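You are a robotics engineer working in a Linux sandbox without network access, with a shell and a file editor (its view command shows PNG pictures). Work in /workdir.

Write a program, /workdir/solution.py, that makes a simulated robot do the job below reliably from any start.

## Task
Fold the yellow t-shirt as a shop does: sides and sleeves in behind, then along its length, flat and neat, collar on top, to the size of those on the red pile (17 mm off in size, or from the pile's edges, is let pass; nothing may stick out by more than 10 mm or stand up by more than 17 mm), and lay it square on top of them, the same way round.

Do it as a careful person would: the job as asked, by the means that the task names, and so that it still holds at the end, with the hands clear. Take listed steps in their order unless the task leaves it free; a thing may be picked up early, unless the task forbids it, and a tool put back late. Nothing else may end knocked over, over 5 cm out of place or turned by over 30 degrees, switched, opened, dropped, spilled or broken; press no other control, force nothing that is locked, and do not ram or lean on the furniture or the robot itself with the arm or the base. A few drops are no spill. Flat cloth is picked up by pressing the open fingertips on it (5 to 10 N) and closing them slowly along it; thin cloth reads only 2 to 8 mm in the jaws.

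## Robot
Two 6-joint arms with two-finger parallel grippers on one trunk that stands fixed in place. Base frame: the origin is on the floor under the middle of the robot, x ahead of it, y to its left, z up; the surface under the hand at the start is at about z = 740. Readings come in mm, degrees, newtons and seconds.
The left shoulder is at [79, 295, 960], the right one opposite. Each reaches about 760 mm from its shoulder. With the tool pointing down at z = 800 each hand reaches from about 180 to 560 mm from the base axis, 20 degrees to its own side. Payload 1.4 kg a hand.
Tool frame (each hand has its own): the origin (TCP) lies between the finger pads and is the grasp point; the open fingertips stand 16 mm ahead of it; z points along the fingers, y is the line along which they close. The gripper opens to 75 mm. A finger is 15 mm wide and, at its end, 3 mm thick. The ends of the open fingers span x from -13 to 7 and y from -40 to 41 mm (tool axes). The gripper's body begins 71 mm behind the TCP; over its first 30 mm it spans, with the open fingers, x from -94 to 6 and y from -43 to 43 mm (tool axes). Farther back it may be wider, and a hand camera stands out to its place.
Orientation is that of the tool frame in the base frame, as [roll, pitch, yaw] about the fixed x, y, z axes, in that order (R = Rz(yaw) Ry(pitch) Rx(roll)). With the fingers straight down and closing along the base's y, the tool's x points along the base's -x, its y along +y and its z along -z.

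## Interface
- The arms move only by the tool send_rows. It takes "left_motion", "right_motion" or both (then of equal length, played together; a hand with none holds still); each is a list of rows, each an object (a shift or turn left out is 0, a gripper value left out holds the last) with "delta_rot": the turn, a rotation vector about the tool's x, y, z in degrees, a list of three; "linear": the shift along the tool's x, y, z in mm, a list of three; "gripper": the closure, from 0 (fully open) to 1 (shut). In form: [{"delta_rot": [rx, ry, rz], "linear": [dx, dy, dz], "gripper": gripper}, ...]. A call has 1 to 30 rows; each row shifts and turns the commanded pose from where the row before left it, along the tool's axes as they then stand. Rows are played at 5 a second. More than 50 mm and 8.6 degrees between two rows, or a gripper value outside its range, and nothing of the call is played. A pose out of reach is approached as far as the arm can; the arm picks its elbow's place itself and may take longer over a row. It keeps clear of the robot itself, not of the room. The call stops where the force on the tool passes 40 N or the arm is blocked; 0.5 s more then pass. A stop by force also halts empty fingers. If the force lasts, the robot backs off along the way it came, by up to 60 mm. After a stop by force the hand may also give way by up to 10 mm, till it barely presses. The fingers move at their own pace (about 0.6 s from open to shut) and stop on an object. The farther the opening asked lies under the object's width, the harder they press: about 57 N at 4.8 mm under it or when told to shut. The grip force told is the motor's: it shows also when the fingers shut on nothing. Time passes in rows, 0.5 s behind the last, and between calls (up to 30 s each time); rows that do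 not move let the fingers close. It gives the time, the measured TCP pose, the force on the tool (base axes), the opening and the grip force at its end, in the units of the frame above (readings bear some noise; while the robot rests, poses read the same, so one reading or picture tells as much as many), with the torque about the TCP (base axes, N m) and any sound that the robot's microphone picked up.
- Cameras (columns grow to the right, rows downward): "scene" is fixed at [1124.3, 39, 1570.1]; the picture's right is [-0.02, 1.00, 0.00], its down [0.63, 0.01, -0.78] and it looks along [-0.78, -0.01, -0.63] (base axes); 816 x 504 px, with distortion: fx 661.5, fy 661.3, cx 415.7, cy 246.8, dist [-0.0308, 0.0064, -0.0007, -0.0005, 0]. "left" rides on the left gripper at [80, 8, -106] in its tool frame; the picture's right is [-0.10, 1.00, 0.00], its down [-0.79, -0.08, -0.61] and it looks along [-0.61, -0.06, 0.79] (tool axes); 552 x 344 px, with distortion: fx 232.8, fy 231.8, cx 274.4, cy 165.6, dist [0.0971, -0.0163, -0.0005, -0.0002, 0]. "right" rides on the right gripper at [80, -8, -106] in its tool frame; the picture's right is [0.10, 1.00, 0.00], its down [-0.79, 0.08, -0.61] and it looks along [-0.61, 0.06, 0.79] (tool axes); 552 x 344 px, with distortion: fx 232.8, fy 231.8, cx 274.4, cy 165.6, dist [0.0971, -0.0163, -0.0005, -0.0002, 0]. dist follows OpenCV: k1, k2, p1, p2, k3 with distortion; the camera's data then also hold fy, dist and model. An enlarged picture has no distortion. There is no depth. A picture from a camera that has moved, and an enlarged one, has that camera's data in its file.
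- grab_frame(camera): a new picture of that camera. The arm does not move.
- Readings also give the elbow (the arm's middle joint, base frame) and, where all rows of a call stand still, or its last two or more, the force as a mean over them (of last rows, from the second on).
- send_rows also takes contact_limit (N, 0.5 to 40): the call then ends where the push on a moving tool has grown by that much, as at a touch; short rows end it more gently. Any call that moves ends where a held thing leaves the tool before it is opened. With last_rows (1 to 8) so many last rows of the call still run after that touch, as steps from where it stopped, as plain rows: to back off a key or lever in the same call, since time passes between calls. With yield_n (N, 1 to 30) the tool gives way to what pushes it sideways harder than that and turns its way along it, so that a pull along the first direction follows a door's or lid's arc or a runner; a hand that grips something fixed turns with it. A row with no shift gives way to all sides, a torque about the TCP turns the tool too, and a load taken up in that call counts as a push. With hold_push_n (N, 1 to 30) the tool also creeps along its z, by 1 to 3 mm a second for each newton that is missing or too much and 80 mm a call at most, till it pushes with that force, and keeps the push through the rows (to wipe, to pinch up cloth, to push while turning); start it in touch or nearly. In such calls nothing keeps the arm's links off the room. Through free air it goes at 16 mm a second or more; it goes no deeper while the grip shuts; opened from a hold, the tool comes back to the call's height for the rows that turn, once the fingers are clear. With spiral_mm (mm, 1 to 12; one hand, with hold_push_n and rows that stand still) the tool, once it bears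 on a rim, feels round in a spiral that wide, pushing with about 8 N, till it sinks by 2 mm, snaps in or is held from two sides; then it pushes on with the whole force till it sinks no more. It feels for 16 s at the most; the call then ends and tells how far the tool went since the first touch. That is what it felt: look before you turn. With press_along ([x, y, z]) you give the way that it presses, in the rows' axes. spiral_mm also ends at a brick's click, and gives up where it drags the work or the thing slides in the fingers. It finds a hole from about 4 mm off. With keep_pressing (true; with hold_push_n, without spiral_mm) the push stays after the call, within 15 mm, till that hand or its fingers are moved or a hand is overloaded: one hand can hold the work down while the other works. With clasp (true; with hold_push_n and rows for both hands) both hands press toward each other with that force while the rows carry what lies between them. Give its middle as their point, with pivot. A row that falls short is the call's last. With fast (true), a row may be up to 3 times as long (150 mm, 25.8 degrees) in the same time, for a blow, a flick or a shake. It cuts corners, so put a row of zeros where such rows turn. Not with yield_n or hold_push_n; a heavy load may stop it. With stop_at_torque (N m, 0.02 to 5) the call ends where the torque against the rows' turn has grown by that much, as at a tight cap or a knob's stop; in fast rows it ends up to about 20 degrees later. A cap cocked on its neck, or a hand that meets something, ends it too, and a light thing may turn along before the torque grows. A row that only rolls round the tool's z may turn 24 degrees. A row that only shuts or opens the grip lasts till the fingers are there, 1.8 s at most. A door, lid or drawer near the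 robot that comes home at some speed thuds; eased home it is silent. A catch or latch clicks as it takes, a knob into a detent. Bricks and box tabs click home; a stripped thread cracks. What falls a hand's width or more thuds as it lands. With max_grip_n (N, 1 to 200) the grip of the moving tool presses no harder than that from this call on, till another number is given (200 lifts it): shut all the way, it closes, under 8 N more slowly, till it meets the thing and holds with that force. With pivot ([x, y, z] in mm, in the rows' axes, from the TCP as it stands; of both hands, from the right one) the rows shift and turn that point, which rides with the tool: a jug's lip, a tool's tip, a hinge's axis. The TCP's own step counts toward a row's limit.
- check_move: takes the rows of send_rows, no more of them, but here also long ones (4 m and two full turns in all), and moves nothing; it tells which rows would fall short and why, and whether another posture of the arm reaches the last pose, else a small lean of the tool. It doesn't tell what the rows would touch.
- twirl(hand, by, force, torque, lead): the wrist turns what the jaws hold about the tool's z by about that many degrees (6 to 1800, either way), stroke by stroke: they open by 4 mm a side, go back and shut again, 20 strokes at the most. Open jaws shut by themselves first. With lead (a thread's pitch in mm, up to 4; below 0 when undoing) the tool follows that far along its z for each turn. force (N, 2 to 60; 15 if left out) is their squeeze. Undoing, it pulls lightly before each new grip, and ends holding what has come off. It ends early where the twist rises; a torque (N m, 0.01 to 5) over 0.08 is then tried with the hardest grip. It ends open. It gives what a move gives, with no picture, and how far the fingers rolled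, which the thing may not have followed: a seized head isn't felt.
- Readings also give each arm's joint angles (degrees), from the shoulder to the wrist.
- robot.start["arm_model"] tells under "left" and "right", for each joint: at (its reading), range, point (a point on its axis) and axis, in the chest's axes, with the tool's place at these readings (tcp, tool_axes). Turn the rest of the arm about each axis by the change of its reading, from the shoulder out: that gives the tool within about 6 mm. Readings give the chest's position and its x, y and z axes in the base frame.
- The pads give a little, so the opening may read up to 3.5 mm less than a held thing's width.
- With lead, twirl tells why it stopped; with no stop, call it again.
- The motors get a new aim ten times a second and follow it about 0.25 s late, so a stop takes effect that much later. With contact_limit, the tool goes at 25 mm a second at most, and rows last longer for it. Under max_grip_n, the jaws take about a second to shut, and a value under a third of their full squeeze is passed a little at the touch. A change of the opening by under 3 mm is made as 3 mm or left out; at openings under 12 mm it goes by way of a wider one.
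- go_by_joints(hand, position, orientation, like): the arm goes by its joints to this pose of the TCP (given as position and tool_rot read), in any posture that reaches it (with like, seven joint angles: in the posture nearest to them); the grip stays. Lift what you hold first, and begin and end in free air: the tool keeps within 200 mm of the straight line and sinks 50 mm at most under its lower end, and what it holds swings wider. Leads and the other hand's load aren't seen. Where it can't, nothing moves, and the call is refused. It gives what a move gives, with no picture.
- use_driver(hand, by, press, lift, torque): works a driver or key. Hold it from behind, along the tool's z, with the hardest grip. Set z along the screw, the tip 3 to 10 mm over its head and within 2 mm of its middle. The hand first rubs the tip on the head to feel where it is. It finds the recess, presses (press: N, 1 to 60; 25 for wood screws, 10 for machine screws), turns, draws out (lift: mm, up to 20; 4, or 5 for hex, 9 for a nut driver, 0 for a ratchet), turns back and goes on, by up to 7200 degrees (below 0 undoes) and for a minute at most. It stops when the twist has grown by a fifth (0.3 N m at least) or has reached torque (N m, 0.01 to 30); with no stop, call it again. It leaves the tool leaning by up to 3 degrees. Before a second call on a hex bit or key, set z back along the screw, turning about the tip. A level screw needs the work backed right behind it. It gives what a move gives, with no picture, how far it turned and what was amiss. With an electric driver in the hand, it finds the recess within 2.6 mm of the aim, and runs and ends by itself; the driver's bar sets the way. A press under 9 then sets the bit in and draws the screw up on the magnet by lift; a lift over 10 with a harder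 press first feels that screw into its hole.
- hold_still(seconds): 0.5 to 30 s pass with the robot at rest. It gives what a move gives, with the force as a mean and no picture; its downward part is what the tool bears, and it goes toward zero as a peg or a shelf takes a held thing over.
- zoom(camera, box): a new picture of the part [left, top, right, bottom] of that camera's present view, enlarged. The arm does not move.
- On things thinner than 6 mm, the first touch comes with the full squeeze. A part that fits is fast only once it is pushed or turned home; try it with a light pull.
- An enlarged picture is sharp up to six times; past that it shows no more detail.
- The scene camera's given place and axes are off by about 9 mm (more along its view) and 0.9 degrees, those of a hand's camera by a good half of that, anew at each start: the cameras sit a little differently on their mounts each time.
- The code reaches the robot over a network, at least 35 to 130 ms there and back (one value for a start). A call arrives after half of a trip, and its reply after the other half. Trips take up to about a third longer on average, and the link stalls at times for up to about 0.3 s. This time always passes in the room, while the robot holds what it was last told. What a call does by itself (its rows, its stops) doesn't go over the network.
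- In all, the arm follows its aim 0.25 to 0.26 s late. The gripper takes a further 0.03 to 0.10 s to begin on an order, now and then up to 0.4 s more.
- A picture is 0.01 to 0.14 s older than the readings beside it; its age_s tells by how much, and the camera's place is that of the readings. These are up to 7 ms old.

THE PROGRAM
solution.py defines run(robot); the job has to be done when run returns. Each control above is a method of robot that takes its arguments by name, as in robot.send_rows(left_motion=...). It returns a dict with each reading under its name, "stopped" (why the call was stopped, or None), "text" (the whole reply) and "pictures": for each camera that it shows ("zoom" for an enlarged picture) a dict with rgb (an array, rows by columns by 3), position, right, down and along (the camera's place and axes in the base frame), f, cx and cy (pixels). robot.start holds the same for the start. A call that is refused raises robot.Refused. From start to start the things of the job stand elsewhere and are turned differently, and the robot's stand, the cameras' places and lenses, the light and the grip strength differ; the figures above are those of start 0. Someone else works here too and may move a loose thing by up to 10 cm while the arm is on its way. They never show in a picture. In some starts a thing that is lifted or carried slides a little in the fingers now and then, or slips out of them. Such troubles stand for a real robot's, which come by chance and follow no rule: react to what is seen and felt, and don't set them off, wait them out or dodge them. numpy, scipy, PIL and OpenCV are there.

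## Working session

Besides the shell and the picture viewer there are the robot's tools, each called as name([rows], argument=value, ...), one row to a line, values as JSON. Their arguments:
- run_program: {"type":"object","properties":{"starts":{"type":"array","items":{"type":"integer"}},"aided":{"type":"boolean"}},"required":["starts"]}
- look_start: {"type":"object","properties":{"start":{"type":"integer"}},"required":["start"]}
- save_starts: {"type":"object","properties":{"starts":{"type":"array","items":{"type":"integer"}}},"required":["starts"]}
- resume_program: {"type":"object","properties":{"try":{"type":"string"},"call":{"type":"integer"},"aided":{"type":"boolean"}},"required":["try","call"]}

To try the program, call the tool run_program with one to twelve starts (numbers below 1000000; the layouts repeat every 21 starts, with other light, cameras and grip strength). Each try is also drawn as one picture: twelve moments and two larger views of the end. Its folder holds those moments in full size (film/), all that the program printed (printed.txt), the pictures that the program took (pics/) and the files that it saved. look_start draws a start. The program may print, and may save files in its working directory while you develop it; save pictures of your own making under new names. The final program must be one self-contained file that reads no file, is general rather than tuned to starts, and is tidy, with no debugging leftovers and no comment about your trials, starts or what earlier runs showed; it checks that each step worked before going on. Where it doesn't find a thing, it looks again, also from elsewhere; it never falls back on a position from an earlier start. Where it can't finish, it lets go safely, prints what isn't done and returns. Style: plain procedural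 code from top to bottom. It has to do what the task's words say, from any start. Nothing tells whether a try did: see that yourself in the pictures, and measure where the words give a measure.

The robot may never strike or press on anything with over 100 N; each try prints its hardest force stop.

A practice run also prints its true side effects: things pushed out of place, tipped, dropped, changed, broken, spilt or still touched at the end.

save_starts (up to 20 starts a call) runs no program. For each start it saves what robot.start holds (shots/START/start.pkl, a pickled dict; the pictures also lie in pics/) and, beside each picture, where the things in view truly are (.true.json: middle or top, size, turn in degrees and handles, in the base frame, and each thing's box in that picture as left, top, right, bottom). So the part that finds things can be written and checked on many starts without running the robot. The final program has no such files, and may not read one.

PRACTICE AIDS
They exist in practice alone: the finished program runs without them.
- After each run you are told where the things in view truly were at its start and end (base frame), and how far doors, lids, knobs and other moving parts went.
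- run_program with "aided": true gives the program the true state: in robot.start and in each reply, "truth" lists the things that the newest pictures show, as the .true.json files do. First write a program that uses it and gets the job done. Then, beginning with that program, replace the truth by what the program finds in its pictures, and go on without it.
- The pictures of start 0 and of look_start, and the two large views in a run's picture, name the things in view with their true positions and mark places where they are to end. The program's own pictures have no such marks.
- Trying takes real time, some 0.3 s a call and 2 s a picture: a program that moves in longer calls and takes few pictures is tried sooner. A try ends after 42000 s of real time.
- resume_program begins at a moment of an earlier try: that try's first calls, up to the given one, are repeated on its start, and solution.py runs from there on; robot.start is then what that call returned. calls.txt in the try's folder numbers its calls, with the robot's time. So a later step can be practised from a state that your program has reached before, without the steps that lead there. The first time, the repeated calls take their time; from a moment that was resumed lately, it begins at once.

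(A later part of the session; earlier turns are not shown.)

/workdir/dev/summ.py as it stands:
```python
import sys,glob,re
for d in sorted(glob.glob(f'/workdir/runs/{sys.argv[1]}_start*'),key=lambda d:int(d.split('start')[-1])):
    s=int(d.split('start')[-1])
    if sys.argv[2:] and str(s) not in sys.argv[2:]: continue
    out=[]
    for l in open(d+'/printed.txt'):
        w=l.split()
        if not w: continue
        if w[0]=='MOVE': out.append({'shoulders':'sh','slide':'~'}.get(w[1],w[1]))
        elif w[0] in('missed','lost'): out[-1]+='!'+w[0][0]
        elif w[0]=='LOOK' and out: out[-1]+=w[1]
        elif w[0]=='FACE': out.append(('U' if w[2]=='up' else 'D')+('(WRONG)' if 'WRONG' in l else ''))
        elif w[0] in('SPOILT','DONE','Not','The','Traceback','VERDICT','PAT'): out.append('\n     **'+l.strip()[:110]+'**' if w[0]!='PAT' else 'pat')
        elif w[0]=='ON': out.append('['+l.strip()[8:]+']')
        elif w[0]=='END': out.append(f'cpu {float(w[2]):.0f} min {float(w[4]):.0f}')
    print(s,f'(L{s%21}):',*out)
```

```bash
cd /workdir/dev; cat parts/p0_head.py parts/p7_run.py parts/p5_fold.py
```

```text
"""Spread a crumpled yellow t-shirt, fold it as a shop does and lay it on the red pile.

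Lengths are in mm and angles in degrees; places are in the robot's base frame.
"""
import itertools
from types import SimpleNamespace

import cv2
import numpy as np
from scipy import ndimage
from scipy.optimize import least_squares, minimize
from scipy.spatial import cKDTree
from scipy.spatial.transform import Rotation

HANDS = ("left", "right")
SIDE = {"left": 1, "right": -1}
OTHER = {"left": "right", "right": "left"}
TABLE_HEIGHT = 740.0
PATIENCE = 2600.0                                        # seconds, after which no more is tried


class GiveUp(Exception):
    """A step could not be done; the text says which."""


class Spoilt(GiveUp):
    """The shirt doesn't lie as it should, and has to be spread out afresh."""


# ---------------------------------------------------------------- geometry

def turn(axis, degrees):
    """Rotation matrices about x, y or z (axis 0, 1 or 2)."""
    a = np.radians(np.asarray(degrees, float))
    i, j = (axis + 1) % 3, (axis + 2) % 3
    m = np.zeros(a.shape + (3, 3))
    m[..., axis, axis] = 1
    m[..., i, i] = m[..., j, j] = np.cos(a)
    m[..., j, i] = np.sin(a)
    m[..., i, j] = -np.sin(a)
    return m


def twist(vector):
    return Rotation.from_rotvec(vector, degrees=True).as_matrix()


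def length(v):
    return np.linalg.norm(v, axis=-1)


def unit(v):
    return v / np.maximum(length(v), 1e-9)[..., None]


def bearing(v):
    return np.degrees(np.arctan2(v[..., 1], v[..., 0]))


def heading(degrees):
    a = np.radians(degrees)
    return np.stack([np.cos(a), np.sin(a)], -1)


def wrap(degrees, period=360):
    return (degrees + period / 2) % period - period / 2


def at_height(xy, z):
    xy = np.asarray(xy, float)
    return np.stack(np.broadcast_arrays(xy[..., 0], xy[..., 1], z), -1)


def to_table(pose, points):
    """Points given in a flat frame (x, y, turn), as places on the table."""
    return np.asarray(points, float) @ turn(2, pose[2])[:2, :2].T + pose[:2]


def from_table(pose, points):
    return (np.asarray(points, float) - pose[:2]) @ turn(2, pose[2])[:2, :2]


def placed(poses, points):
    """Points given in each of many flat frames, as places on the table."""
    points = np.asarray(points, float)
    along = heading(poses[:, None, 2])
    return poses[:, None, :2] + along * points[:, :1] + along[..., ::-1] * [-1, 1] * points[:, 1:]


def moved(poses, x, y=0.0, degrees=0.0):
    """One or many flat frames, shifted along their own axes and then turned."""
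    along = heading(poses[..., 2])
    return at_height(poses[..., :2] + x * along + y * along[..., ::-1] * [-1, 1], poses[..., 2] + degrees)


def mirrored(point):
    return np.array([point, point], float) * [[1, 1], [1, -1]]


def corners_of(size):
    return np.asarray(size) / 2 * [[1, 1], [-1, 1], [-1, -1], [1, -1]]


def between(a, b, count):
    """So many even steps from a, left out, to b."""
    return np.linspace(a, b, max(int(np.ceil(count)), 1) + 1)[1:]


def disk(radius):
    return cv2.getStructuringElement(cv2.MORPH_ELLIPSE, (2 * radius + 1, 2 * radius + 1))
# ---------------------------------------------------------------- the job

ROUND = 420.0                                            # seconds, about what it takes to do the job once


def do_job(bot):
    """Spread, fold and stack the shirt, afresh while it doesn't come out well and there is time; gives what is amiss at the end.

    The more time there is left, the farther within the limits the work has to be.
    """
    survey(bot)
    find_pile(bot)
    while True:
        try:
            pack = fold(bot, *spread(bot))
            faults = tidy_on_pile(bot, tow_onto_pile(bot, pack))
        except Spoilt as reason:
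            faults = {str(reason): np.inf}
        rounds_left = (PATIENCE - bot.reply["time_s"]) // ROUND
        dev_spoilt(bot, faults, rounds_left)  #DEV
        if rounds_left < 1 or max(faults.values()) <= -min(rounds_left, 3):
            return [fault for fault, excess in faults.items() if excess > 0]


def run(robot):
    bot = wake(robot)
    try:
        faults = do_job(bot)
    except (GiveUp, robot.Refused) as reason:
        faults = [str(reason)]
        if any(holding(bot, hand) for hand in HANDS):
            let_go(bot, {hand: [] for hand in HANDS})
    print("Not done: " + "; ".join(faults) if faults else "The shirt is folded and lies on the pile.")
    travel(bot, dict.fromkeys(HANDS, PARKED), FULL_OPENING)
# ---------------------------------------------------------------- folding

SIDE_GRIPS = np.array([[-140.0, 190], [-420, 145]])       # about where a sleeve and the hem are pinched
SIDE_SLACK = np.array([48.0, 32])                        # so much of the flap goes into its bend, there
COLLAR_GRIPS = mirrored([SHIRT_LENGTH / 2 - 17, 64])     # from the middle of the strip
SPREADING = 13.0                                         # by so much the folded shirt widens as it settles
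ONE_HANDED = 6.0                                         # the handicap of a fold by one hand


def arc(start, end, level, drop):
    """The way of a hand that turns a flap over without pulling at the cloth that lies; it ends this far above the level."""
    share = np.linspace(0, 1, 9)
    heights = drop * share + (10 + 0.3 * length(end - start)) * np.sin(np.pi * share)
    return at_height(start + (end - start) * (1 - np.cos(np.pi * share[:, None])) / 2, level + heights)


def plan_pull(bot, pose, grips, ends, drop, combs):
    """The move that pinches at one or two grips and turns the cloth over in an arc to these ends, all in the frame of a pose.

    Each of `combs` tells how far the opened fingers go on and up, to lay the flap's edge flat.
    """
    starts, ends = to_table(pose, grips), to_table(pose, ends)
    way = unit((ends - starts).mean(0))
    tracks = [arc(start, end, bot.table_z, drop) for start, end in zip(starts, ends)]
    move = easiest(plan_move(bot, dict(zip(hands, tracks)), dict.fromkeys(hands, bearing(way)), np.zeros(len(tracks[0])), (30, 25),
                             {hand: np.r_[on * way, up] for hand, (on, up) in zip(hands, combs)}) for hands in (HANDS, HANDS[::-1]))
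    move.follows = np.eye(2) - 2 * np.outer(way, way)
    return move


def pull_cost(bot, poses, grips, ends):
    """Roughly how hard that move is at each of many poses."""
    way = unit(np.mean(ends - grips, 0))
    costs = []
    for hands in (HANDS, HANDS[::-1]):
        places = dict(zip(hands, np.moveaxis(placed(poses, ends + 20 * way), 1, 0)))
        costs.append(pinching_cost(bot, hands, poses, grips, bearing(way))
                     + ease(pair_room(bot, places) + 30, *(laying_room(bot, hand, places[hand]) for hand in places)))
    return np.min(costs, 0)


def side_cost(bot, poses, side, part=slice(None)):
    ends = SIDE_GRIPS * [1, -1] + np.outer(bot.pile.size[1] + SIDE_SLACK - 15, [0, 1])
    return pull_cost(bot, poses, SIDE_GRIPS[part] * [1, side], ends[part] * [1, side])


def one_handed_side_cost(bot, poses, side):
    return side_cost(bot, poses, side, [0]) + side_cost(bot, poses, side, [1])


def collar_grips(strip, pose, inset):
    """Places just inside the strip's end beside the two corners of its collar, in its frame; so little of the end is left free to curl."""
    rim = from_table(pose, strip.outline)
    corners = np.array([rim[np.argmax(rim[:, 0] + 0.15 * side * rim[:, 1] - 1000 * (side * rim[:, 1] < 10))] for side in (1, -1)])
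    corners[:, 1] = corners[:, 1].mean() + np.maximum(np.ptp(corners[:, 1]) / 2, 69) * np.array([1, -1])
    return grips_near(strip, pose, corners - [inset, 0], inset)


def collar_ends(bot, grips):
    """Where grips at the shoulders of the strip, given from its middle, go when it is folded along its length."""
    return grips * [-1, 1] + [SHIRT_LENGTH - 2 * (bot.pile.size[0] - 1), 0]


def pack_after(bot, strips):
    """The poses of the pack that strips with their middles at these poses give."""
    return moved(strips, SHIRT_LENGTH / 2 - 1.5 * bot.pile.size[0] - 12, 0, 180)


def pack_price(bot, packs):
    """What it adds to the work that the pack lies at these poses; it can be slid, and turned a little, at a price."""
    aside = from_table(bot.pile.pose, packs[:, :2])[:, 1]
    sliding = 1.5 + np.abs(wrap(packs[:, 2] - bot.pile.pose[2])) / 45 + np.clip(210 - np.abs(aside), 0, 90) / 30
    return ease(lying_room(bot, placed(packs, np.vstack([corners_of(bot.pile.size), [0, 0]])))) + np.minimum(0.4 * tow_cost(bot, packs), sliding)


def length_cost(bot, strips, grips=COLLAR_GRIPS):
    """Roughly how hard it is to fold strips at these poses along their length and to bring the pack to the pile."""
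    return pull_cost(bot, strips, grips, collar_ends(bot, grips)) + pack_price(bot, pack_after(bot, strips))


def strip_price(bot, poses):
    """What it adds to the work that the shirt lies at these poses when its sides are in; it can be slid, at a price."""
    return np.minimum(0.3 * length_cost(bot, moved(poses, -SHIRT_LENGTH / 2)), 2 + np.abs(wrap(poses[:, 2] - bot.pile.pose[2] - 180)) / 120)


def folding_cost(bot, poses):
    """How hard it is to fold a shirt that lies flat at these poses: by two hands, or where it lies by one."""
    sides = [side_cost(bot, poses, side) for side in (1, -1)]
    alone = sum(one_handed_side_cost(bot, poses, side) for side in (1, -1))
    return np.minimum(np.minimum(*sides) + 0.6 * np.minimum(np.maximum(*sides), 4), ONE_HANDED + 0.5 * alone) + strip_price(bot, poses)


def through_neck(shirt, pose):
    """The pose of a flat shirt, turned about the middle of the hem so that its axis runs through the middle of the neck."""
    neck = from_table(pose, find_neck(shirt)[1][:2])
    swing = np.degrees(neck[1] / SHIRT_LENGTH) if length(neck) < 28 else 0
    return moved(moved(pose, -SHIRT_LENGTH, 0, swing), SHIRT_LENGTH)


def folded_edge(bot, shirt, pose, side):
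    """The straight edge on one side of a shirt, as the pose of its point beside the collar."""
    x, y = from_table(pose, shirt.outline).T
    on_edge = (side * y > 20) & (x > 25 - SHIRT_LENGTH) & (x < -45)
    if on_edge.sum() > 40:
        slope, offset = np.polyfit(x[on_edge], y[on_edge], 1)
        dev_say("edge", side, "at collar %.0f hem %.0f" % (side * offset, side * (offset - 430 * slope)), "rough %.1f" % np.abs(y[on_edge] - slope * x[on_edge] - offset).max())  #DEV
        if np.std(y[on_edge] - slope * x[on_edge]) < 8 and abs(slope) < 0.1 and abs(side * (offset - 100 * slope) - (bot.pile.size[1] - SPREADING) / 2) < 25:
            return moved(pose, 0, offset, np.degrees(np.arctan(slope)))
    raise Spoilt("a side is not folded in straight")


def edge_beyond(bot, views, line, side, stretch=(-SHIRT_LENGTH, 0)):
    """By some views, how far a stretch of an edge that faces to one side lies beyond a line: its course at the hem and at the collar."""
    grid = np.moveaxis(np.mgrid[max(stretch[0], 15 - SHIRT_LENGTH):min(stretch[1], -40):8, -45:75], 0, -1)
    places = at_height(to_table(line, grid * [1, side]), bot.table_z + 7).astype(np.float32)
    points = []
    for view in views:
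        bare, yellow, _ = np.moveaxis(seen_at(bot, view, view.masks, places) > 127, -1, 0)
        points.append(grid[:, :-14][yellow[:, :-14] & ~yellow[:, 1:-13] & bare[:, 6:-8] & bare[:, 14:]])
    x, y = np.vstack(points).T
    dev_edge(bot, side, x, y)  #DEV
    if len(x) < 8:
        return None
    return least_squares(lambda ends: np.r_[(np.interp(x, [-SHIRT_LENGTH, 0], ends) - y) / 5, np.diff(ends) / 15],
                         [np.median(y)] * 2, loss="cauchy").x


def onto_line(bot, marks, line, side, other_edge):
    """The shifts of the hands, still holding a side's flap, that roll its fold onto a line; one hand minds only the part beside it."""
    views = [snap(bot, hand) for hand in marks]
    along = from_table(line, np.array(list(marks.values()))[:, :2])[:, 0]
    beyond = edge_beyond(bot, views, line, side, (along.min() - 90, along.max() + 90))
    if beyond is None:
        return {hand: mark - tip_now(bot, hand) - np.r_[12 * side * heading(line[2] + 90), 0] for hand, mark in marks.items()}
    opposite = None if other_edge is None else edge_beyond(bot, views, other_edge, -side)
    dev_say("   beyond", beyond, "opposite", opposite)  #DEV
    beyond = beyond + (0 if opposite is None else np.clip(opposite.mean(), -20, 20))
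    pulls = np.clip(2 * np.interp(along, [-SHIRT_LENGTH, 0], beyond), -20, 40)
    return {hand: np.r_[-side * pull * heading(line[2] + 90), 0] for hand, pull in zip(marks, pulls)}


def find_unfolded(bot, pose, folded_side):
    """Look at a shirt that should lie flat near a pose, but for one folded side (0 for none)."""
    shirt = find_shirt(bot, to_table(pose, SHIRT_CORNERS), 5)
    pose = flat_pose(bot, shirt, pose, RIM_Y * folded_side < 55, 13)
    if pose is None:
        raise Spoilt("the shirt no longer lies flat")
    return shirt, pose


def side_way(bot, grips, ends, opening, trim, outlook):
    """The two functions that try_move takes, for turning a side over at these grips; `outlook` prices what comes after it."""
    def plan_at(pose):
        move = plan_pull(bot, pose, grips, ends, 22, [(25, 8 if x > -300 else -3) for x, _ in grips])
        move.kind, move.opening, move.trim = "side", opening, trim
        return move

    return lambda poses: pull_cost(bot, poses, grips, ends) + outlook(poses), plan_at


def side_grips(shirt, pose, side, line, misses):
    """Where to pinch a side's sleeve and hem, and where these go when it is folded on a line; in the shirt's frame."""
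    grips = grips_near(shirt, pose, np.array([sleeve_tip(shirt, pose, side), HEM_CORNER * [1, side]]), 13 + 3 * misses)
    x, y = from_table(line, to_table(pose, grips)).T
    return grips, from_table(pose, to_table(line, np.c_[x, side * np.minimum(SIDE_SLACK, 0.6 * side * y) - y]))


def fold_rest(bot, pose, side, line, trim):
    """Turn over the hem's corner of a side whose sleeve is in, unless it has come along."""
    for misses in range(3):
        grips, ends = side_grips(find_shirt(bot, to_table(pose, SHIRT_CORNERS), 5), pose, side, line, misses)
        dev_say("rest", grips, ends)  #DEV
        if side * (grips - ends)[1, 1] < 8:
            return
        move = side_way(bot, grips[1:], ends[1:], 26 + 5 * misses, trim, None)[1](pose)
        if move.strain < 5 * EASY and carry_out(bot, move):
            return
    raise Spoilt("a side is not folded in")


def fold_side(bot, shirt, pose, side, folded_side):
    """Fold one side in with its sleeve, by both hands at once or else bit by bit; gives the pose at which the shirt then lies."""
    def next_by_both(poses):
        return strip_price(bot, poses) if folded_side else 0.4 * np.minimum(side_cost(bot, poses, -side), 4)

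    def next_by_one(poses):
        later = strip_price(bot, poses) + (0 if folded_side else np.minimum(0.3 * one_handed_side_cost(bot, poses, -side), 3))
        return side_cost(bot, poses, side, [1]) + later

    def trim(bot, marks):
        return onto_line(bot, marks, line, side, other_edge)

    misses, width = 0, bot.pile.size[1] - SPREADING
    for _ in range(8):
        other_edge = folded_edge(bot, shirt, pose, folded_side) if folded_side else None
        line = moved(other_edge, 0, side * width, side * 0.7) if folded_side else moved(through_neck(shirt, pose), 0, side * width / 2)
        grips, ends = side_grips(shirt, pose, side, line, misses)
        dev_line(line, side)  #DEV
        move, pose = try_move(bot, shirt, pose, (4 * misses, *side_way(bot, grips, ends, 26 + 5 * misses, trim, next_by_both)),
                              (ONE_HANDED, *side_way(bot, grips[:1], ends[:1], 26 + 5 * misses, trim, next_by_one)))
        if move:
            if len(move.paths) == 1:
                fold_rest(bot, pose, side, line, trim)
            return pose
        misses += move is False
        shirt, pose = find_unfolded(bot, pose, folded_side)
    raise Spoilt("a side is not folded in")


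def length_way(bot, grips, opening):
    """The two functions that try_move takes, for folding the strip along its length by these grips."""
    def plan_at(pose):
        move = plan_pull(bot, pose, grips, collar_ends(bot, grips), 28, [(28, -6)] * 2)
        move.kind, move.opening, move.trim = "length", opening, onto_marks
        move.strain += 0.5 * pack_price(bot, pack_after(bot, pose[None]))[0]
        return move

    return lambda poses: length_cost(bot, poses, grips), plan_at


def fold_length(bot, pose):
    """Fold the collar end of the long strip, whose middle is near this pose, over its hem; gives the pose of the pack."""
    misses, wanted = 0, np.array([SHIRT_LENGTH, bot.pile.size[1] - SPREADING])
    for _ in range(8):
        strip = find_shirt(bot, to_table(pose, corners_of(wanted + 40)), 7)
        pose, size = measure_folded(strip, pose[2])
        dev_folded(bot, strip, pose, size)  #DEV
        if misses and size[0] < bot.pile.size[0] + 50:                   # the collar was dropped, but over the hem
            return moved(pose, 0, 0, 180)
        if (np.abs(size - wanted) > [45, 18]).any():
            raise Spoilt("the sides are not folded in to the pile's width")
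        corners = collar_grips(strip, pose, 10 + 4 * misses)
        neck = grips_near(strip, pose, corners.mean(0)[None], 10 + 4 * misses)
        move, pose = try_move(bot, strip, pose, (0, *length_way(bot, corners, 32 + 4 * misses)),
                              (4 * ONE_HANDED, *length_way(bot, neck, 32 + 4 * misses)))
        if move:
            return pack_after(bot, pose)
        misses += move is False
    raise Spoilt("the shirt is not folded along its length")


def fold(bot, shirt, pose):
    """Fold a shirt that lies flat and face down; gives the pose of the pack, which has the collar on top."""
    first = min((1, -1), key=lambda side: side_cost(bot, pose[None], side)[0])
    pose = fold_side(bot, shirt, pose, first, 0)
    shirt, pose = find_unfolded(bot, pose, first)
    pose = fold_side(bot, shirt, pose, -first, first)
    return fold_length(bot, moved(pose, -SHIRT_LENGTH / 2))
```

run_program(starts=[106,109,111,113,115,120,125,105,118,124,116,122], aided=true)

```text
start 106: the program ran to its end; ended at 413 s after 291 calls; force stops 0; side effects: none; picture: runs/033_start106/film.png
truly, at the start (base frame, mm): yellow t-shirt middle [508.0, -76.0, 773.0], its own corners (two of the hem, then the upper outer ends) [[446.0, -58.0, 741.0], [480.0, -75.0, 741.0], [513.0, -173.0, 741.0], [475.0, 11.0, 741.0]], the middle of its top edge [599.0, -112.0, 741.0], 22% lying open; folded red t-shirt middle [493.0, -376.0, 771.0], turned -109.0 degrees; folded red t-shirt middle [491.0, -370.0, 750.0], turned -112.0 degrees
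truly, at the end (base frame, mm): yellow t-shirt middle [474.0, -371.0, 794.0], its own corners (two of the hem, then the upper outer ends) [[562.0, -368.0, 794.0], [548.0, -390.0, 792.0], [488.0, -353.0, 806.0], [499.0, -339.0, 790.0]], the middle of its top edge [576.0, -430.0, 783.0], 29% lying open; folded red t-shirt middle [493.0, -376.0, 771.0], turned -109.0 degrees

start 109: the program ran to its end; ended at 445 s after 299 calls; force stops 0; side effects: none; picture: runs/033_start109/film.png
truly, at the start (base frame, mm): yellow t-shirt middle [561.0, 57.0, 773.0], its own corners (two of the hem, then the upper outer ends) [[498.0, 71.0, 741.0], [533.0, 56.0, 741.0], [573.0, -39.0, 741.0], [522.0, 142.0, 741.0]], the middle of its top edge [654.0, 28.0, 741.0], 22% lying open; folded red t-shirt middle [441.0, -298.0, 771.0], turned -76.0 degrees; folded red t-shirt middle [439.0, -289.0, 750.0], turned -79.0 degrees
truly, at the end (base frame, mm): yellow t-shirt middle [428.0, -301.0, 794.0], its own corners (two of the hem, then the upper outer ends) [[500.0, -262.0, 790.0], [499.0, -296.0, 796.0], [426.0, -273.0, 793.0], [450.0, -255.0, 794.0]], the middle of its top edge [543.0, -292.0, 783.0], 28% lying open; folded red t-shirt middle [441.0, -298.0, 771.0], turned -76.0 degrees

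start 111: the program ran to its end; ended at 445 s after 294 calls; force stops 0; side effects: none; picture: runs/033_start111/film.png
truly, at the start (base frame, mm): yellow t-shirt middle [535.0, 56.0, 772.0], its own corners (two of the hem, then the upper outer ends) [[471.0, 50.0, 741.0], [508.0, 47.0, 741.0], [577.0, -31.0, 741.0], [470.0, 125.0, 741.0]], the middle of its top edge [632.0, 59.0, 741.0], 22% lying open; folded red t-shirt middle [405.0, -262.0, 771.0], turned -87.0 degrees; folded red t-shirt middle [405.0, -258.0, 750.0], turned -90.0 degrees
truly, at the end (base frame, mm): yellow t-shirt middle [519.0, 431.0, 762.0], its own corners (two of the hem, then the upper outer ends) [[482.0, 426.0, 744.0], [498.0, 263.0, 752.0], [553.0, 300.0, 750.0], [502.0, 412.0, 758.0]], the middle of its top edge [494.0, 441.0, 742.0], 26% lying open; folded red t-shirt middle [405.0, -262.0, 771.0], turned -87.0 degrees

start 113: the program ran to its end; ended at 550 s after 360 calls; force stops 0; side effects: none; picture: runs/033_start113/film.png
truly, at the start (base frame, mm): yellow t-shirt middle [484.0, 98.0, 772.0], its own corners (two of the hem, then the upper outer ends) [[419.0, 100.0, 741.0], [456.0, 92.0, 741.0], [513.0, 5.0, 741.0], [430.0, 174.0, 741.0]], the middle of its top edge [581.0, 86.0, 741.0], 22% lying open; folded red t-shirt middle [506.0, -257.0, 771.0], turned -71.0 degrees; folded red t-shirt middle [504.0, -252.0, 750.0], turned -73.0 degrees
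truly, at the end (base frame, mm): yellow t-shirt middle [452.0, 174.0, 755.0], its own corners (two of the hem, then the upper outer ends) [[476.0, 9.0, 742.0], [645.0, 54.0, 752.0], [415.0, 126.0, 741.0], [353.0, 184.0, 752.0]], the middle of its top edge [347.0, 286.0, 741.0], 42% lying open

start 115: the program ran to its end; ended at 426 s after 282 calls; force stops 0; side effects: none; picture: runs/033_start115/film.png
truly, at the start (base frame, mm): yellow t-shirt middle [513.0, -39.0, 772.0], its own corners (two of the hem, then the upper outer ends) [[456.0, -8.0, 741.0], [486.0, -32.0, 741.0], [498.0, -134.0, 741.0], [499.0, 54.0, 741.0]], the middle of its top edge [594.0, -93.0, 741.0], 22% lying open; folded red t-shirt middle [399.0, -309.0, 771.0], turned -76.0 degrees; folded red t-shirt middle [397.0, -300.0, 750.0], turned -78.0 degrees
truly, at the end (base frame, mm): yellow t-shirt middle [443.0, 309.0, 755.0], its own corners (two of the hem, then the upper outer ends) [[416.0, 210.0, 745.0], [543.0, 112.0, 742.0], [438.0, 163.0, 754.0], [454.0, 416.0, 765.0]], the middle of its top edge [492.0, 379.0, 742.0], 34% lying open; folded red t-shirt middle [399.0, -309.0, 771.0], turned -76.0 degrees; folded red t-shirt middle [397.0, -300.0, 750.0], turned -78.0 degrees

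start 120: the program ran to its end; ended at 514 s after 298 calls; force stops 0; side effects: none; picture: runs/033_start120/film.png
truly, at the start (base frame, mm): yellow t-shirt middle [546.0, 124.0, 773.0], its own corners (two of the hem, then the upper outer ends) [[483.0, 137.0, 741.0], [518.0, 123.0, 741.0], [559.0, 28.0, 741.0], [506.0, 209.0, 741.0]], the middle of its top edge [640.0, 96.0, 741.0], 22% lying open; folded red t-shirt middle [548.0, -281.0, 771.0], turned -94.0 degrees; folded red t-shirt middle [546.0, -282.0, 750.0], turned -97.0 degrees
truly, at the end (base frame, mm): yellow t-shirt middle [530.0, -274.0, 794.0], its own corners (two of the hem, then the upper outer ends) [[609.0, -251.0, 795.0], [593.0, -311.0, 790.0], [485.0, -293.0, 805.0], [550.0, -276.0, 787.0]], the middle of its top edge [648.0, -292.0, 783.0], 27% lying open

start 125: the program ran to its end; ended at 688 s after 389 calls; force stops 0; side effects: none; picture: runs/033_start125/film.png
truly, at the start (base frame, mm): yellow t-shirt middle [606.0, -170.0, 773.0], its own corners (two of the hem, then the upper outer ends) [[542.0, -167.0, 741.0], [579.0, -175.0, 741.0], [635.0, -262.0, 741.0], [553.0, -92.0, 741.0]], the middle of its top edge [704.0, -182.0, 741.0], 22% lying open; folded red t-shirt middle [469.0, -533.0, 771.0], turned -81.0 degrees; folded red t-shirt middle [468.0, -524.0, 750.0], turned -84.0 degrees
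truly, at the end (base frame, mm): yellow t-shirt middle [550.0, -142.0, 747.0], its own corners (two of the hem, then the upper outer ends) [[687.0, -291.0, 751.0], [530.0, -317.0, 775.0], [346.0, -192.0, 749.0], [472.0, -85.0, 750.0]], the middle of its top edge [460.0, 32.0, 742.0], 65% lying open; folded red t-shirt middle [469.0, -533.0, 771.0], turned -81.0 degrees; folded red t-shirt middle [468.0, -524.0, 750.0], turned -84.0 degrees

start 105: the program ran to its end; ended at 608 s after 386 calls; force stops 0; side effects: none; picture: runs/033_start105/film.png
truly, at the start (base frame, mm): yellow t-shirt middle [426.0, 78.0, 773.0], its own corners (two of the hem, then the upper outer ends) [[365.0, 58.0, 741.0], [403.0, 64.0, 741.0], [486.0, 2.0, 741.0], [349.0, 131.0, 741.0]], the middle of its top edge [521.0, 102.0, 741.0], 22% lying open; folded red t-shirt middle [627.0, -184.0, 771.0], turned -46.0 degrees; folded red t-shirt middle [625.0, -184.0, 750.0], turned -48.0 degrees
truly, at the end (base frame, mm): yellow t-shirt middle [413.0, 319.0, 754.0], its own corners (two of the hem, then the upper outer ends) [[445.0, 548.0, 745.0], [459.0, 420.0, 742.0], [411.0, 119.0, 741.0], [416.0, 208.0, 773.0]], the middle of its top edge [415.0, 179.0, 742.0], 37% lying open

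start 118: the program ran to its end; ended at 421 s after 315 calls; force stops 0; side effects: child tee is still touched; picture: runs/033_start118/film.png
truly, at the start (base frame, mm): yellow t-shirt middle [377.0, -372.0, 773.0], its own corners (two of the hem, then the upper outer ends) [[355.0, -311.0, 741.0], [362.0, -349.0, 741.0], [303.0, -434.0, 741.0], [428.0, -293.0, 741.0]], the middle of its top edge [403.0, -466.0, 741.0], 22% lying open; folded red t-shirt middle [116.0, -514.0, 771.0], turned -146.0 degrees; folded red t-shirt middle [114.0, -513.0, 750.0], turned -149.0 degrees
truly, at the end (base frame, mm): yellow t-shirt middle [118.0, -513.0, 797.0], its own corners (two of the hem, then the upper outer ends) [[222.0, -543.0, 785.0], [143.0, -543.0, 792.0], [173.0, -537.0, 787.0], [107.0, -542.0, 798.0]], the middle of its top edge [183.0, -617.0, 773.0], 28% lying open; folded red t-shirt middle [116.0, -514.0, 771.0], turned -146.0 degrees; folded red t-shirt middle [114.0, -513.0, 750.0], turned -149.0 degrees

start 124: the program ran to its end; ended at 505 s after 310 calls; force stops 0; side effects: none; picture: runs/033_start124/film.png
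truly, at the start (base frame, mm): yellow t-shirt middle [371.0, -346.0, 773.0], its own corners (two of the hem, then the upper outer ends) [[353.0, -284.0, 741.0], [357.0, -322.0, 741.0], [292.0, -403.0, 741.0], [427.0, -271.0, 741.0]], the middle of its top edge [390.0, -442.0, 741.0], 22% lying open; folded red t-shirt middle [209.0, -594.0, 771.0], turned -157.0 degrees; folded red t-shirt middle [214.0, -587.0, 750.0], turned -160.0 degrees
truly, at the end (base frame, mm): yellow t-shirt middle [600.0, -125.0, 757.0], its own corners (two of the hem, then the upper outer ends) [[642.0, -184.0, 748.0], [599.0, 69.0, 741.0], [574.0, -146.0, 780.0], [615.0, -329.0, 749.0]], the middle of its top edge [487.0, -213.0, 756.0], 35% lying open; folded red t-shirt middle [209.0, -594.0, 771.0], turned -157.0 degrees; folded red t-shirt middle [214.0, -587.0, 750.0], turned -160.0 degrees

start 116: the program ran to its end; ended at 565 s after 372 calls; force stops 0; side effects: none; picture: runs/033_start116/film.png
truly, at the start (base frame, mm): yellow t-shirt middle [414.0, 140.0, 773.0], its own corners (two of the hem, then the upper outer ends) [[378.0, 87.0, 741.0], [404.0, 114.0, 741.0], [508.0, 115.0, 741.0], [321.0, 135.0, 741.0]], the middle of its top edge [476.0, 215.0, 741.0], 22% lying open
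truly, at the end (base frame, mm): yellow t-shirt middle [708.0, -117.0, 796.0], its own corners (two of the hem, then the upper outer ends) [[745.0, -32.0, 800.0], [767.0, -51.0, 795.0], [701.0, -89.0, 799.0], [691.0, -88.0, 790.0]], the middle of its top edge [788.0, -51.0, 783.0], 25% lying open

start 122: the program ran to its end; ended at 663 s after 405 calls; force stops 0; side effects: none; picture: runs/033_start122/film.png
truly, at the start (base frame, mm): yellow t-shirt middle [367.0, 345.0, 773.0], its own corners (two of the hem, then the upper outer ends) [[334.0, 290.0, 741.0], [359.0, 319.0, 741.0], [462.0, 326.0, 741.0], [274.0, 336.0, 741.0]], the middle of its top edge [425.0, 424.0, 741.0], 22% lying open; folded red t-shirt middle [646.0, 93.0, 771.0], turned -30.0 degrees; folded red t-shirt middle [639.0, 99.0, 750.0], turned -33.0 degrees
truly, at the end (base frame, mm): yellow t-shirt middle [633.0, 83.0, 794.0], its own corners (two of the hem, then the upper outer ends) [[667.0, 190.0, 792.0], [743.0, 123.0, 806.0], [594.0, 87.0, 795.0], [655.0, 41.0, 794.0]], the middle of its top edge [668.0, 180.0, 804.0], 27% lying open
```

```bash
cd /workdir/dev; ls ../runs | tail -14; python3 summ.py 033
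```

```text
032_start82
032_start97
033_start105
033_start106
033_start109
033_start111
033_start113
033_start115
033_start116
033_start118
033_start120
033_start122
033_start124
033_start125
105 (L0): line#59 ends#71 D sh#86 D hem#101 D sh#119 D tug#134 D tug#149 D hem#164 D sh#179 D side#205 ~#216 side#239 ~#250 length!l#265#279 ~#290 ~#301 ~#312 ~#323 ~#334 ~#345 ~#356 ~ 
     **SPOILT the folded shirt is not on the pile (inf)**#370 line#385 
     **Not done: dev time limit** cpu 132 min 136
106 (L1): line#56 ends#71 cuffs#83 hem#95 D sh#113 D tug#131 D tug#152 D side#181 ~#192 side#211 ~#222 length#241 ~#252 tow#265 [[-0.8 -3.4] turn 0.7 size [231.2 194. ] off 4.8] pat pat pat pat pat#287 [[-1.4 -5.3] turn 0.3 size [235.4 196.4] off 5.8] U 
     **VERDICT size [9.4 9.7] corners [  2.9   0.2  -6.5  -1.   -5.6 -10.7   3.8  -9.5] out 6.7 red 0** 
     **DONE** 
     **The shirt is folded and lies on the pile.** cpu 86 min 106
109 (L4): line#62 ends#74 D sh#92 D sh#110 D sh#128 D tug#143 D sh#161 D side#187 ~#198 side#218 length!m#229 length#248 tow#260 [[-1.9 -3. ] turn -1.3 size [230.9 194.7] off 5.7] pat pat pat pat pat pat#285 [[-3.1 -4.3] turn -0.4 size [228.7 196.7] off 5.1] pat#295 [[-2.7 -4.2] turn -0.3 size [230.6 197. ] off 4.8] U 
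     **VERDICT size [ 6.  10.8] corners [  0.8   0.6  -5.3   1.7  -6.1  -9.1  -0.1 -10.1] out 5.7 red 0** 
     **DONE** 
     **The shirt is folded and lies on the pile.** cpu 79 min 122
111 (L6): line!m#55 line#67 line#82 ends#94 U sh#109 D hem#127 D tug#141 D sh#159 D side#184 ~#198 side#218 ~#229 length#249 ~#260 tow!m#274 
     **SPOILT the shirt is not folded to the pile's size (inf)**#281 line#293 
     **Not done: dev time limit** cpu 89 min 119
113 (L8): line#56 line#68 ends#80 D sh#95 D sh#110 D tug#131 D hem#152 D sh#167 D side#190 ~#201 side#221 ~#232 length!m#243 length#263 ~#274 tow#286 [[-7.6  5.4] turn 9.0 size [226.9 192.6] off 24.2] nudge#298 [[-9.4 -1.5] turn 4.1 size [225.9 202.2] off 16.9] nudge#310 [[-11.2   4.5] turn -0.5 size [223.7 190.5] off 11.9] pat pat pat pat pat pat#335 [[-13.4   1.4] turn -0.5 size [229.4 195.3] off 14.2] U 
     **VERDICT size [5.8 9.6] corners [ -9.6   5.2 -15.4   7.3 -17.1  -2.3 -11.3  -4.4] out 9.8 red 0** 
     **SPOILT it is not square on the pile (0.1) cloth sticks out (-0.3)**#347 line#359 
     **Not done: dev time limit** cpu 105 min 134
115 (L10): line#59 ends#74 D sh#92 D sh#107 D sh#122 D sh#137 D side#160 ~#171 side#191 length#213 tow!m#224 tow!m#235 tow!m#246 tow#259 
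     **SPOILT the shirt is not folded to the pile's size (inf)**#266 line#281 
     **Not done: dev time limit** cpu 79 min 121
116 (L11): line#59 ends#71 D sh#89 D hem#104 D sh#119 D side#142 
     **SPOILT a side is not folded in straight (inf)**#155 D sh#170 D hem#188 line#200 ends#215 hem#227 D sh#242 D side#271 ~#285 side#307 ~#318 length!m#329 length#348 ~#359 tow#371 
     **Not done: dev time limit** cpu 122 min 142
118 (L13): line#68 ends#80 D sh#98 D tug#116 D sh#130 D side#151 ~#162 side#182 ~#193 length#218 ~#229 tow#244 [[10.7 -3.4] turn -16.4 size [235.4 204. ] off 44.2] nudge#259 [[11.2  4.2] turn -4.4 size [248.9 199.3] off 19.2] nudge!m#271 
     **SPOILT the shirt is not folded to the pile's size (inf)**#290 line!m#314 
     **Not done: dev time limit** cpu 104 min 143
120 (L15): line#59 ends#71 line#83 ends#98 U sh#116 hem#128 hem#140 D sh#157 D side#178 ~#189 side#209 ~#220 length#239 ~#250 tow#262 [[0.5 2.8] turn -1.1 size [225.3 185.6] off 5.0] pat pat pat pat pat#284 [[4.2 3. ] turn -1.5 size [226.9 185.9] off 6.7] pat#294 [[1.4 2.1] turn -1.6 size [231.4 185.3] off 5.4] U 
     **VERDICT size [6.5 0.2] corners [ 7.2 -1.   0.8  5.4 -4.4  5.3  2.  -1.2] out 4.0 red 0** 
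     **DONE** 
     **The shirt is folded and lies on the pile.** cpu 102 min 134
122 (L17): line#62 ends#77 cuffs#89 hem ~#108 U sh ~#127 D ~#141 D sh ~#163 D ~#180 D sh#201 D side#227 side#249 side#269#279 ~#293 length#312 ~#323 tow#335 [[ -2.3 -14.2] turn 2.1 size [215.7 185.5] off 18.3] nudge#353 [[-1.7 -6.8] turn -0.6 size [211.4 184.5] off 7.9] pat pat pat pat pat pat pat#381 [[-2.8 -8.3] turn -1.4 size [213.4 193.9] off 11.0] nudge#393 [[-5.7 -3.6] turn -2.9 size [209.8 196.7] off 10.8] nudge!m#404 
     **Not done: dev time limit** cpu 182 min 141
124 (L19): line#62 ends#74 line#86 ends#101 hem#116 D ~#129 D sh#147 D(WRONG) sh#162 U hem#176 ~#190 D tug#205 D tug#220 hem#232 D sh#252 D tug#276 D sh#291 D line#309 
     **Not done: dev time limit** cpu 106 min 126
125 (L20): line!m#58 line#70 ends#82 line#94 ends#109 U(WRONG) sh#124 U sh ~#145 D hem#160 D sh!m#176 D line#190 ends#205 D sh#220 D ~#234 D ~#247 D hem#261 D sh#278 D side#300 ~#314 
     **SPOILT a side is not folded in straight (inf)**#321 ~#332 hem#344 D ~#357 D hem#372 D ~#388 
     **Not done: dev time limit** cpu 202 min 141
```

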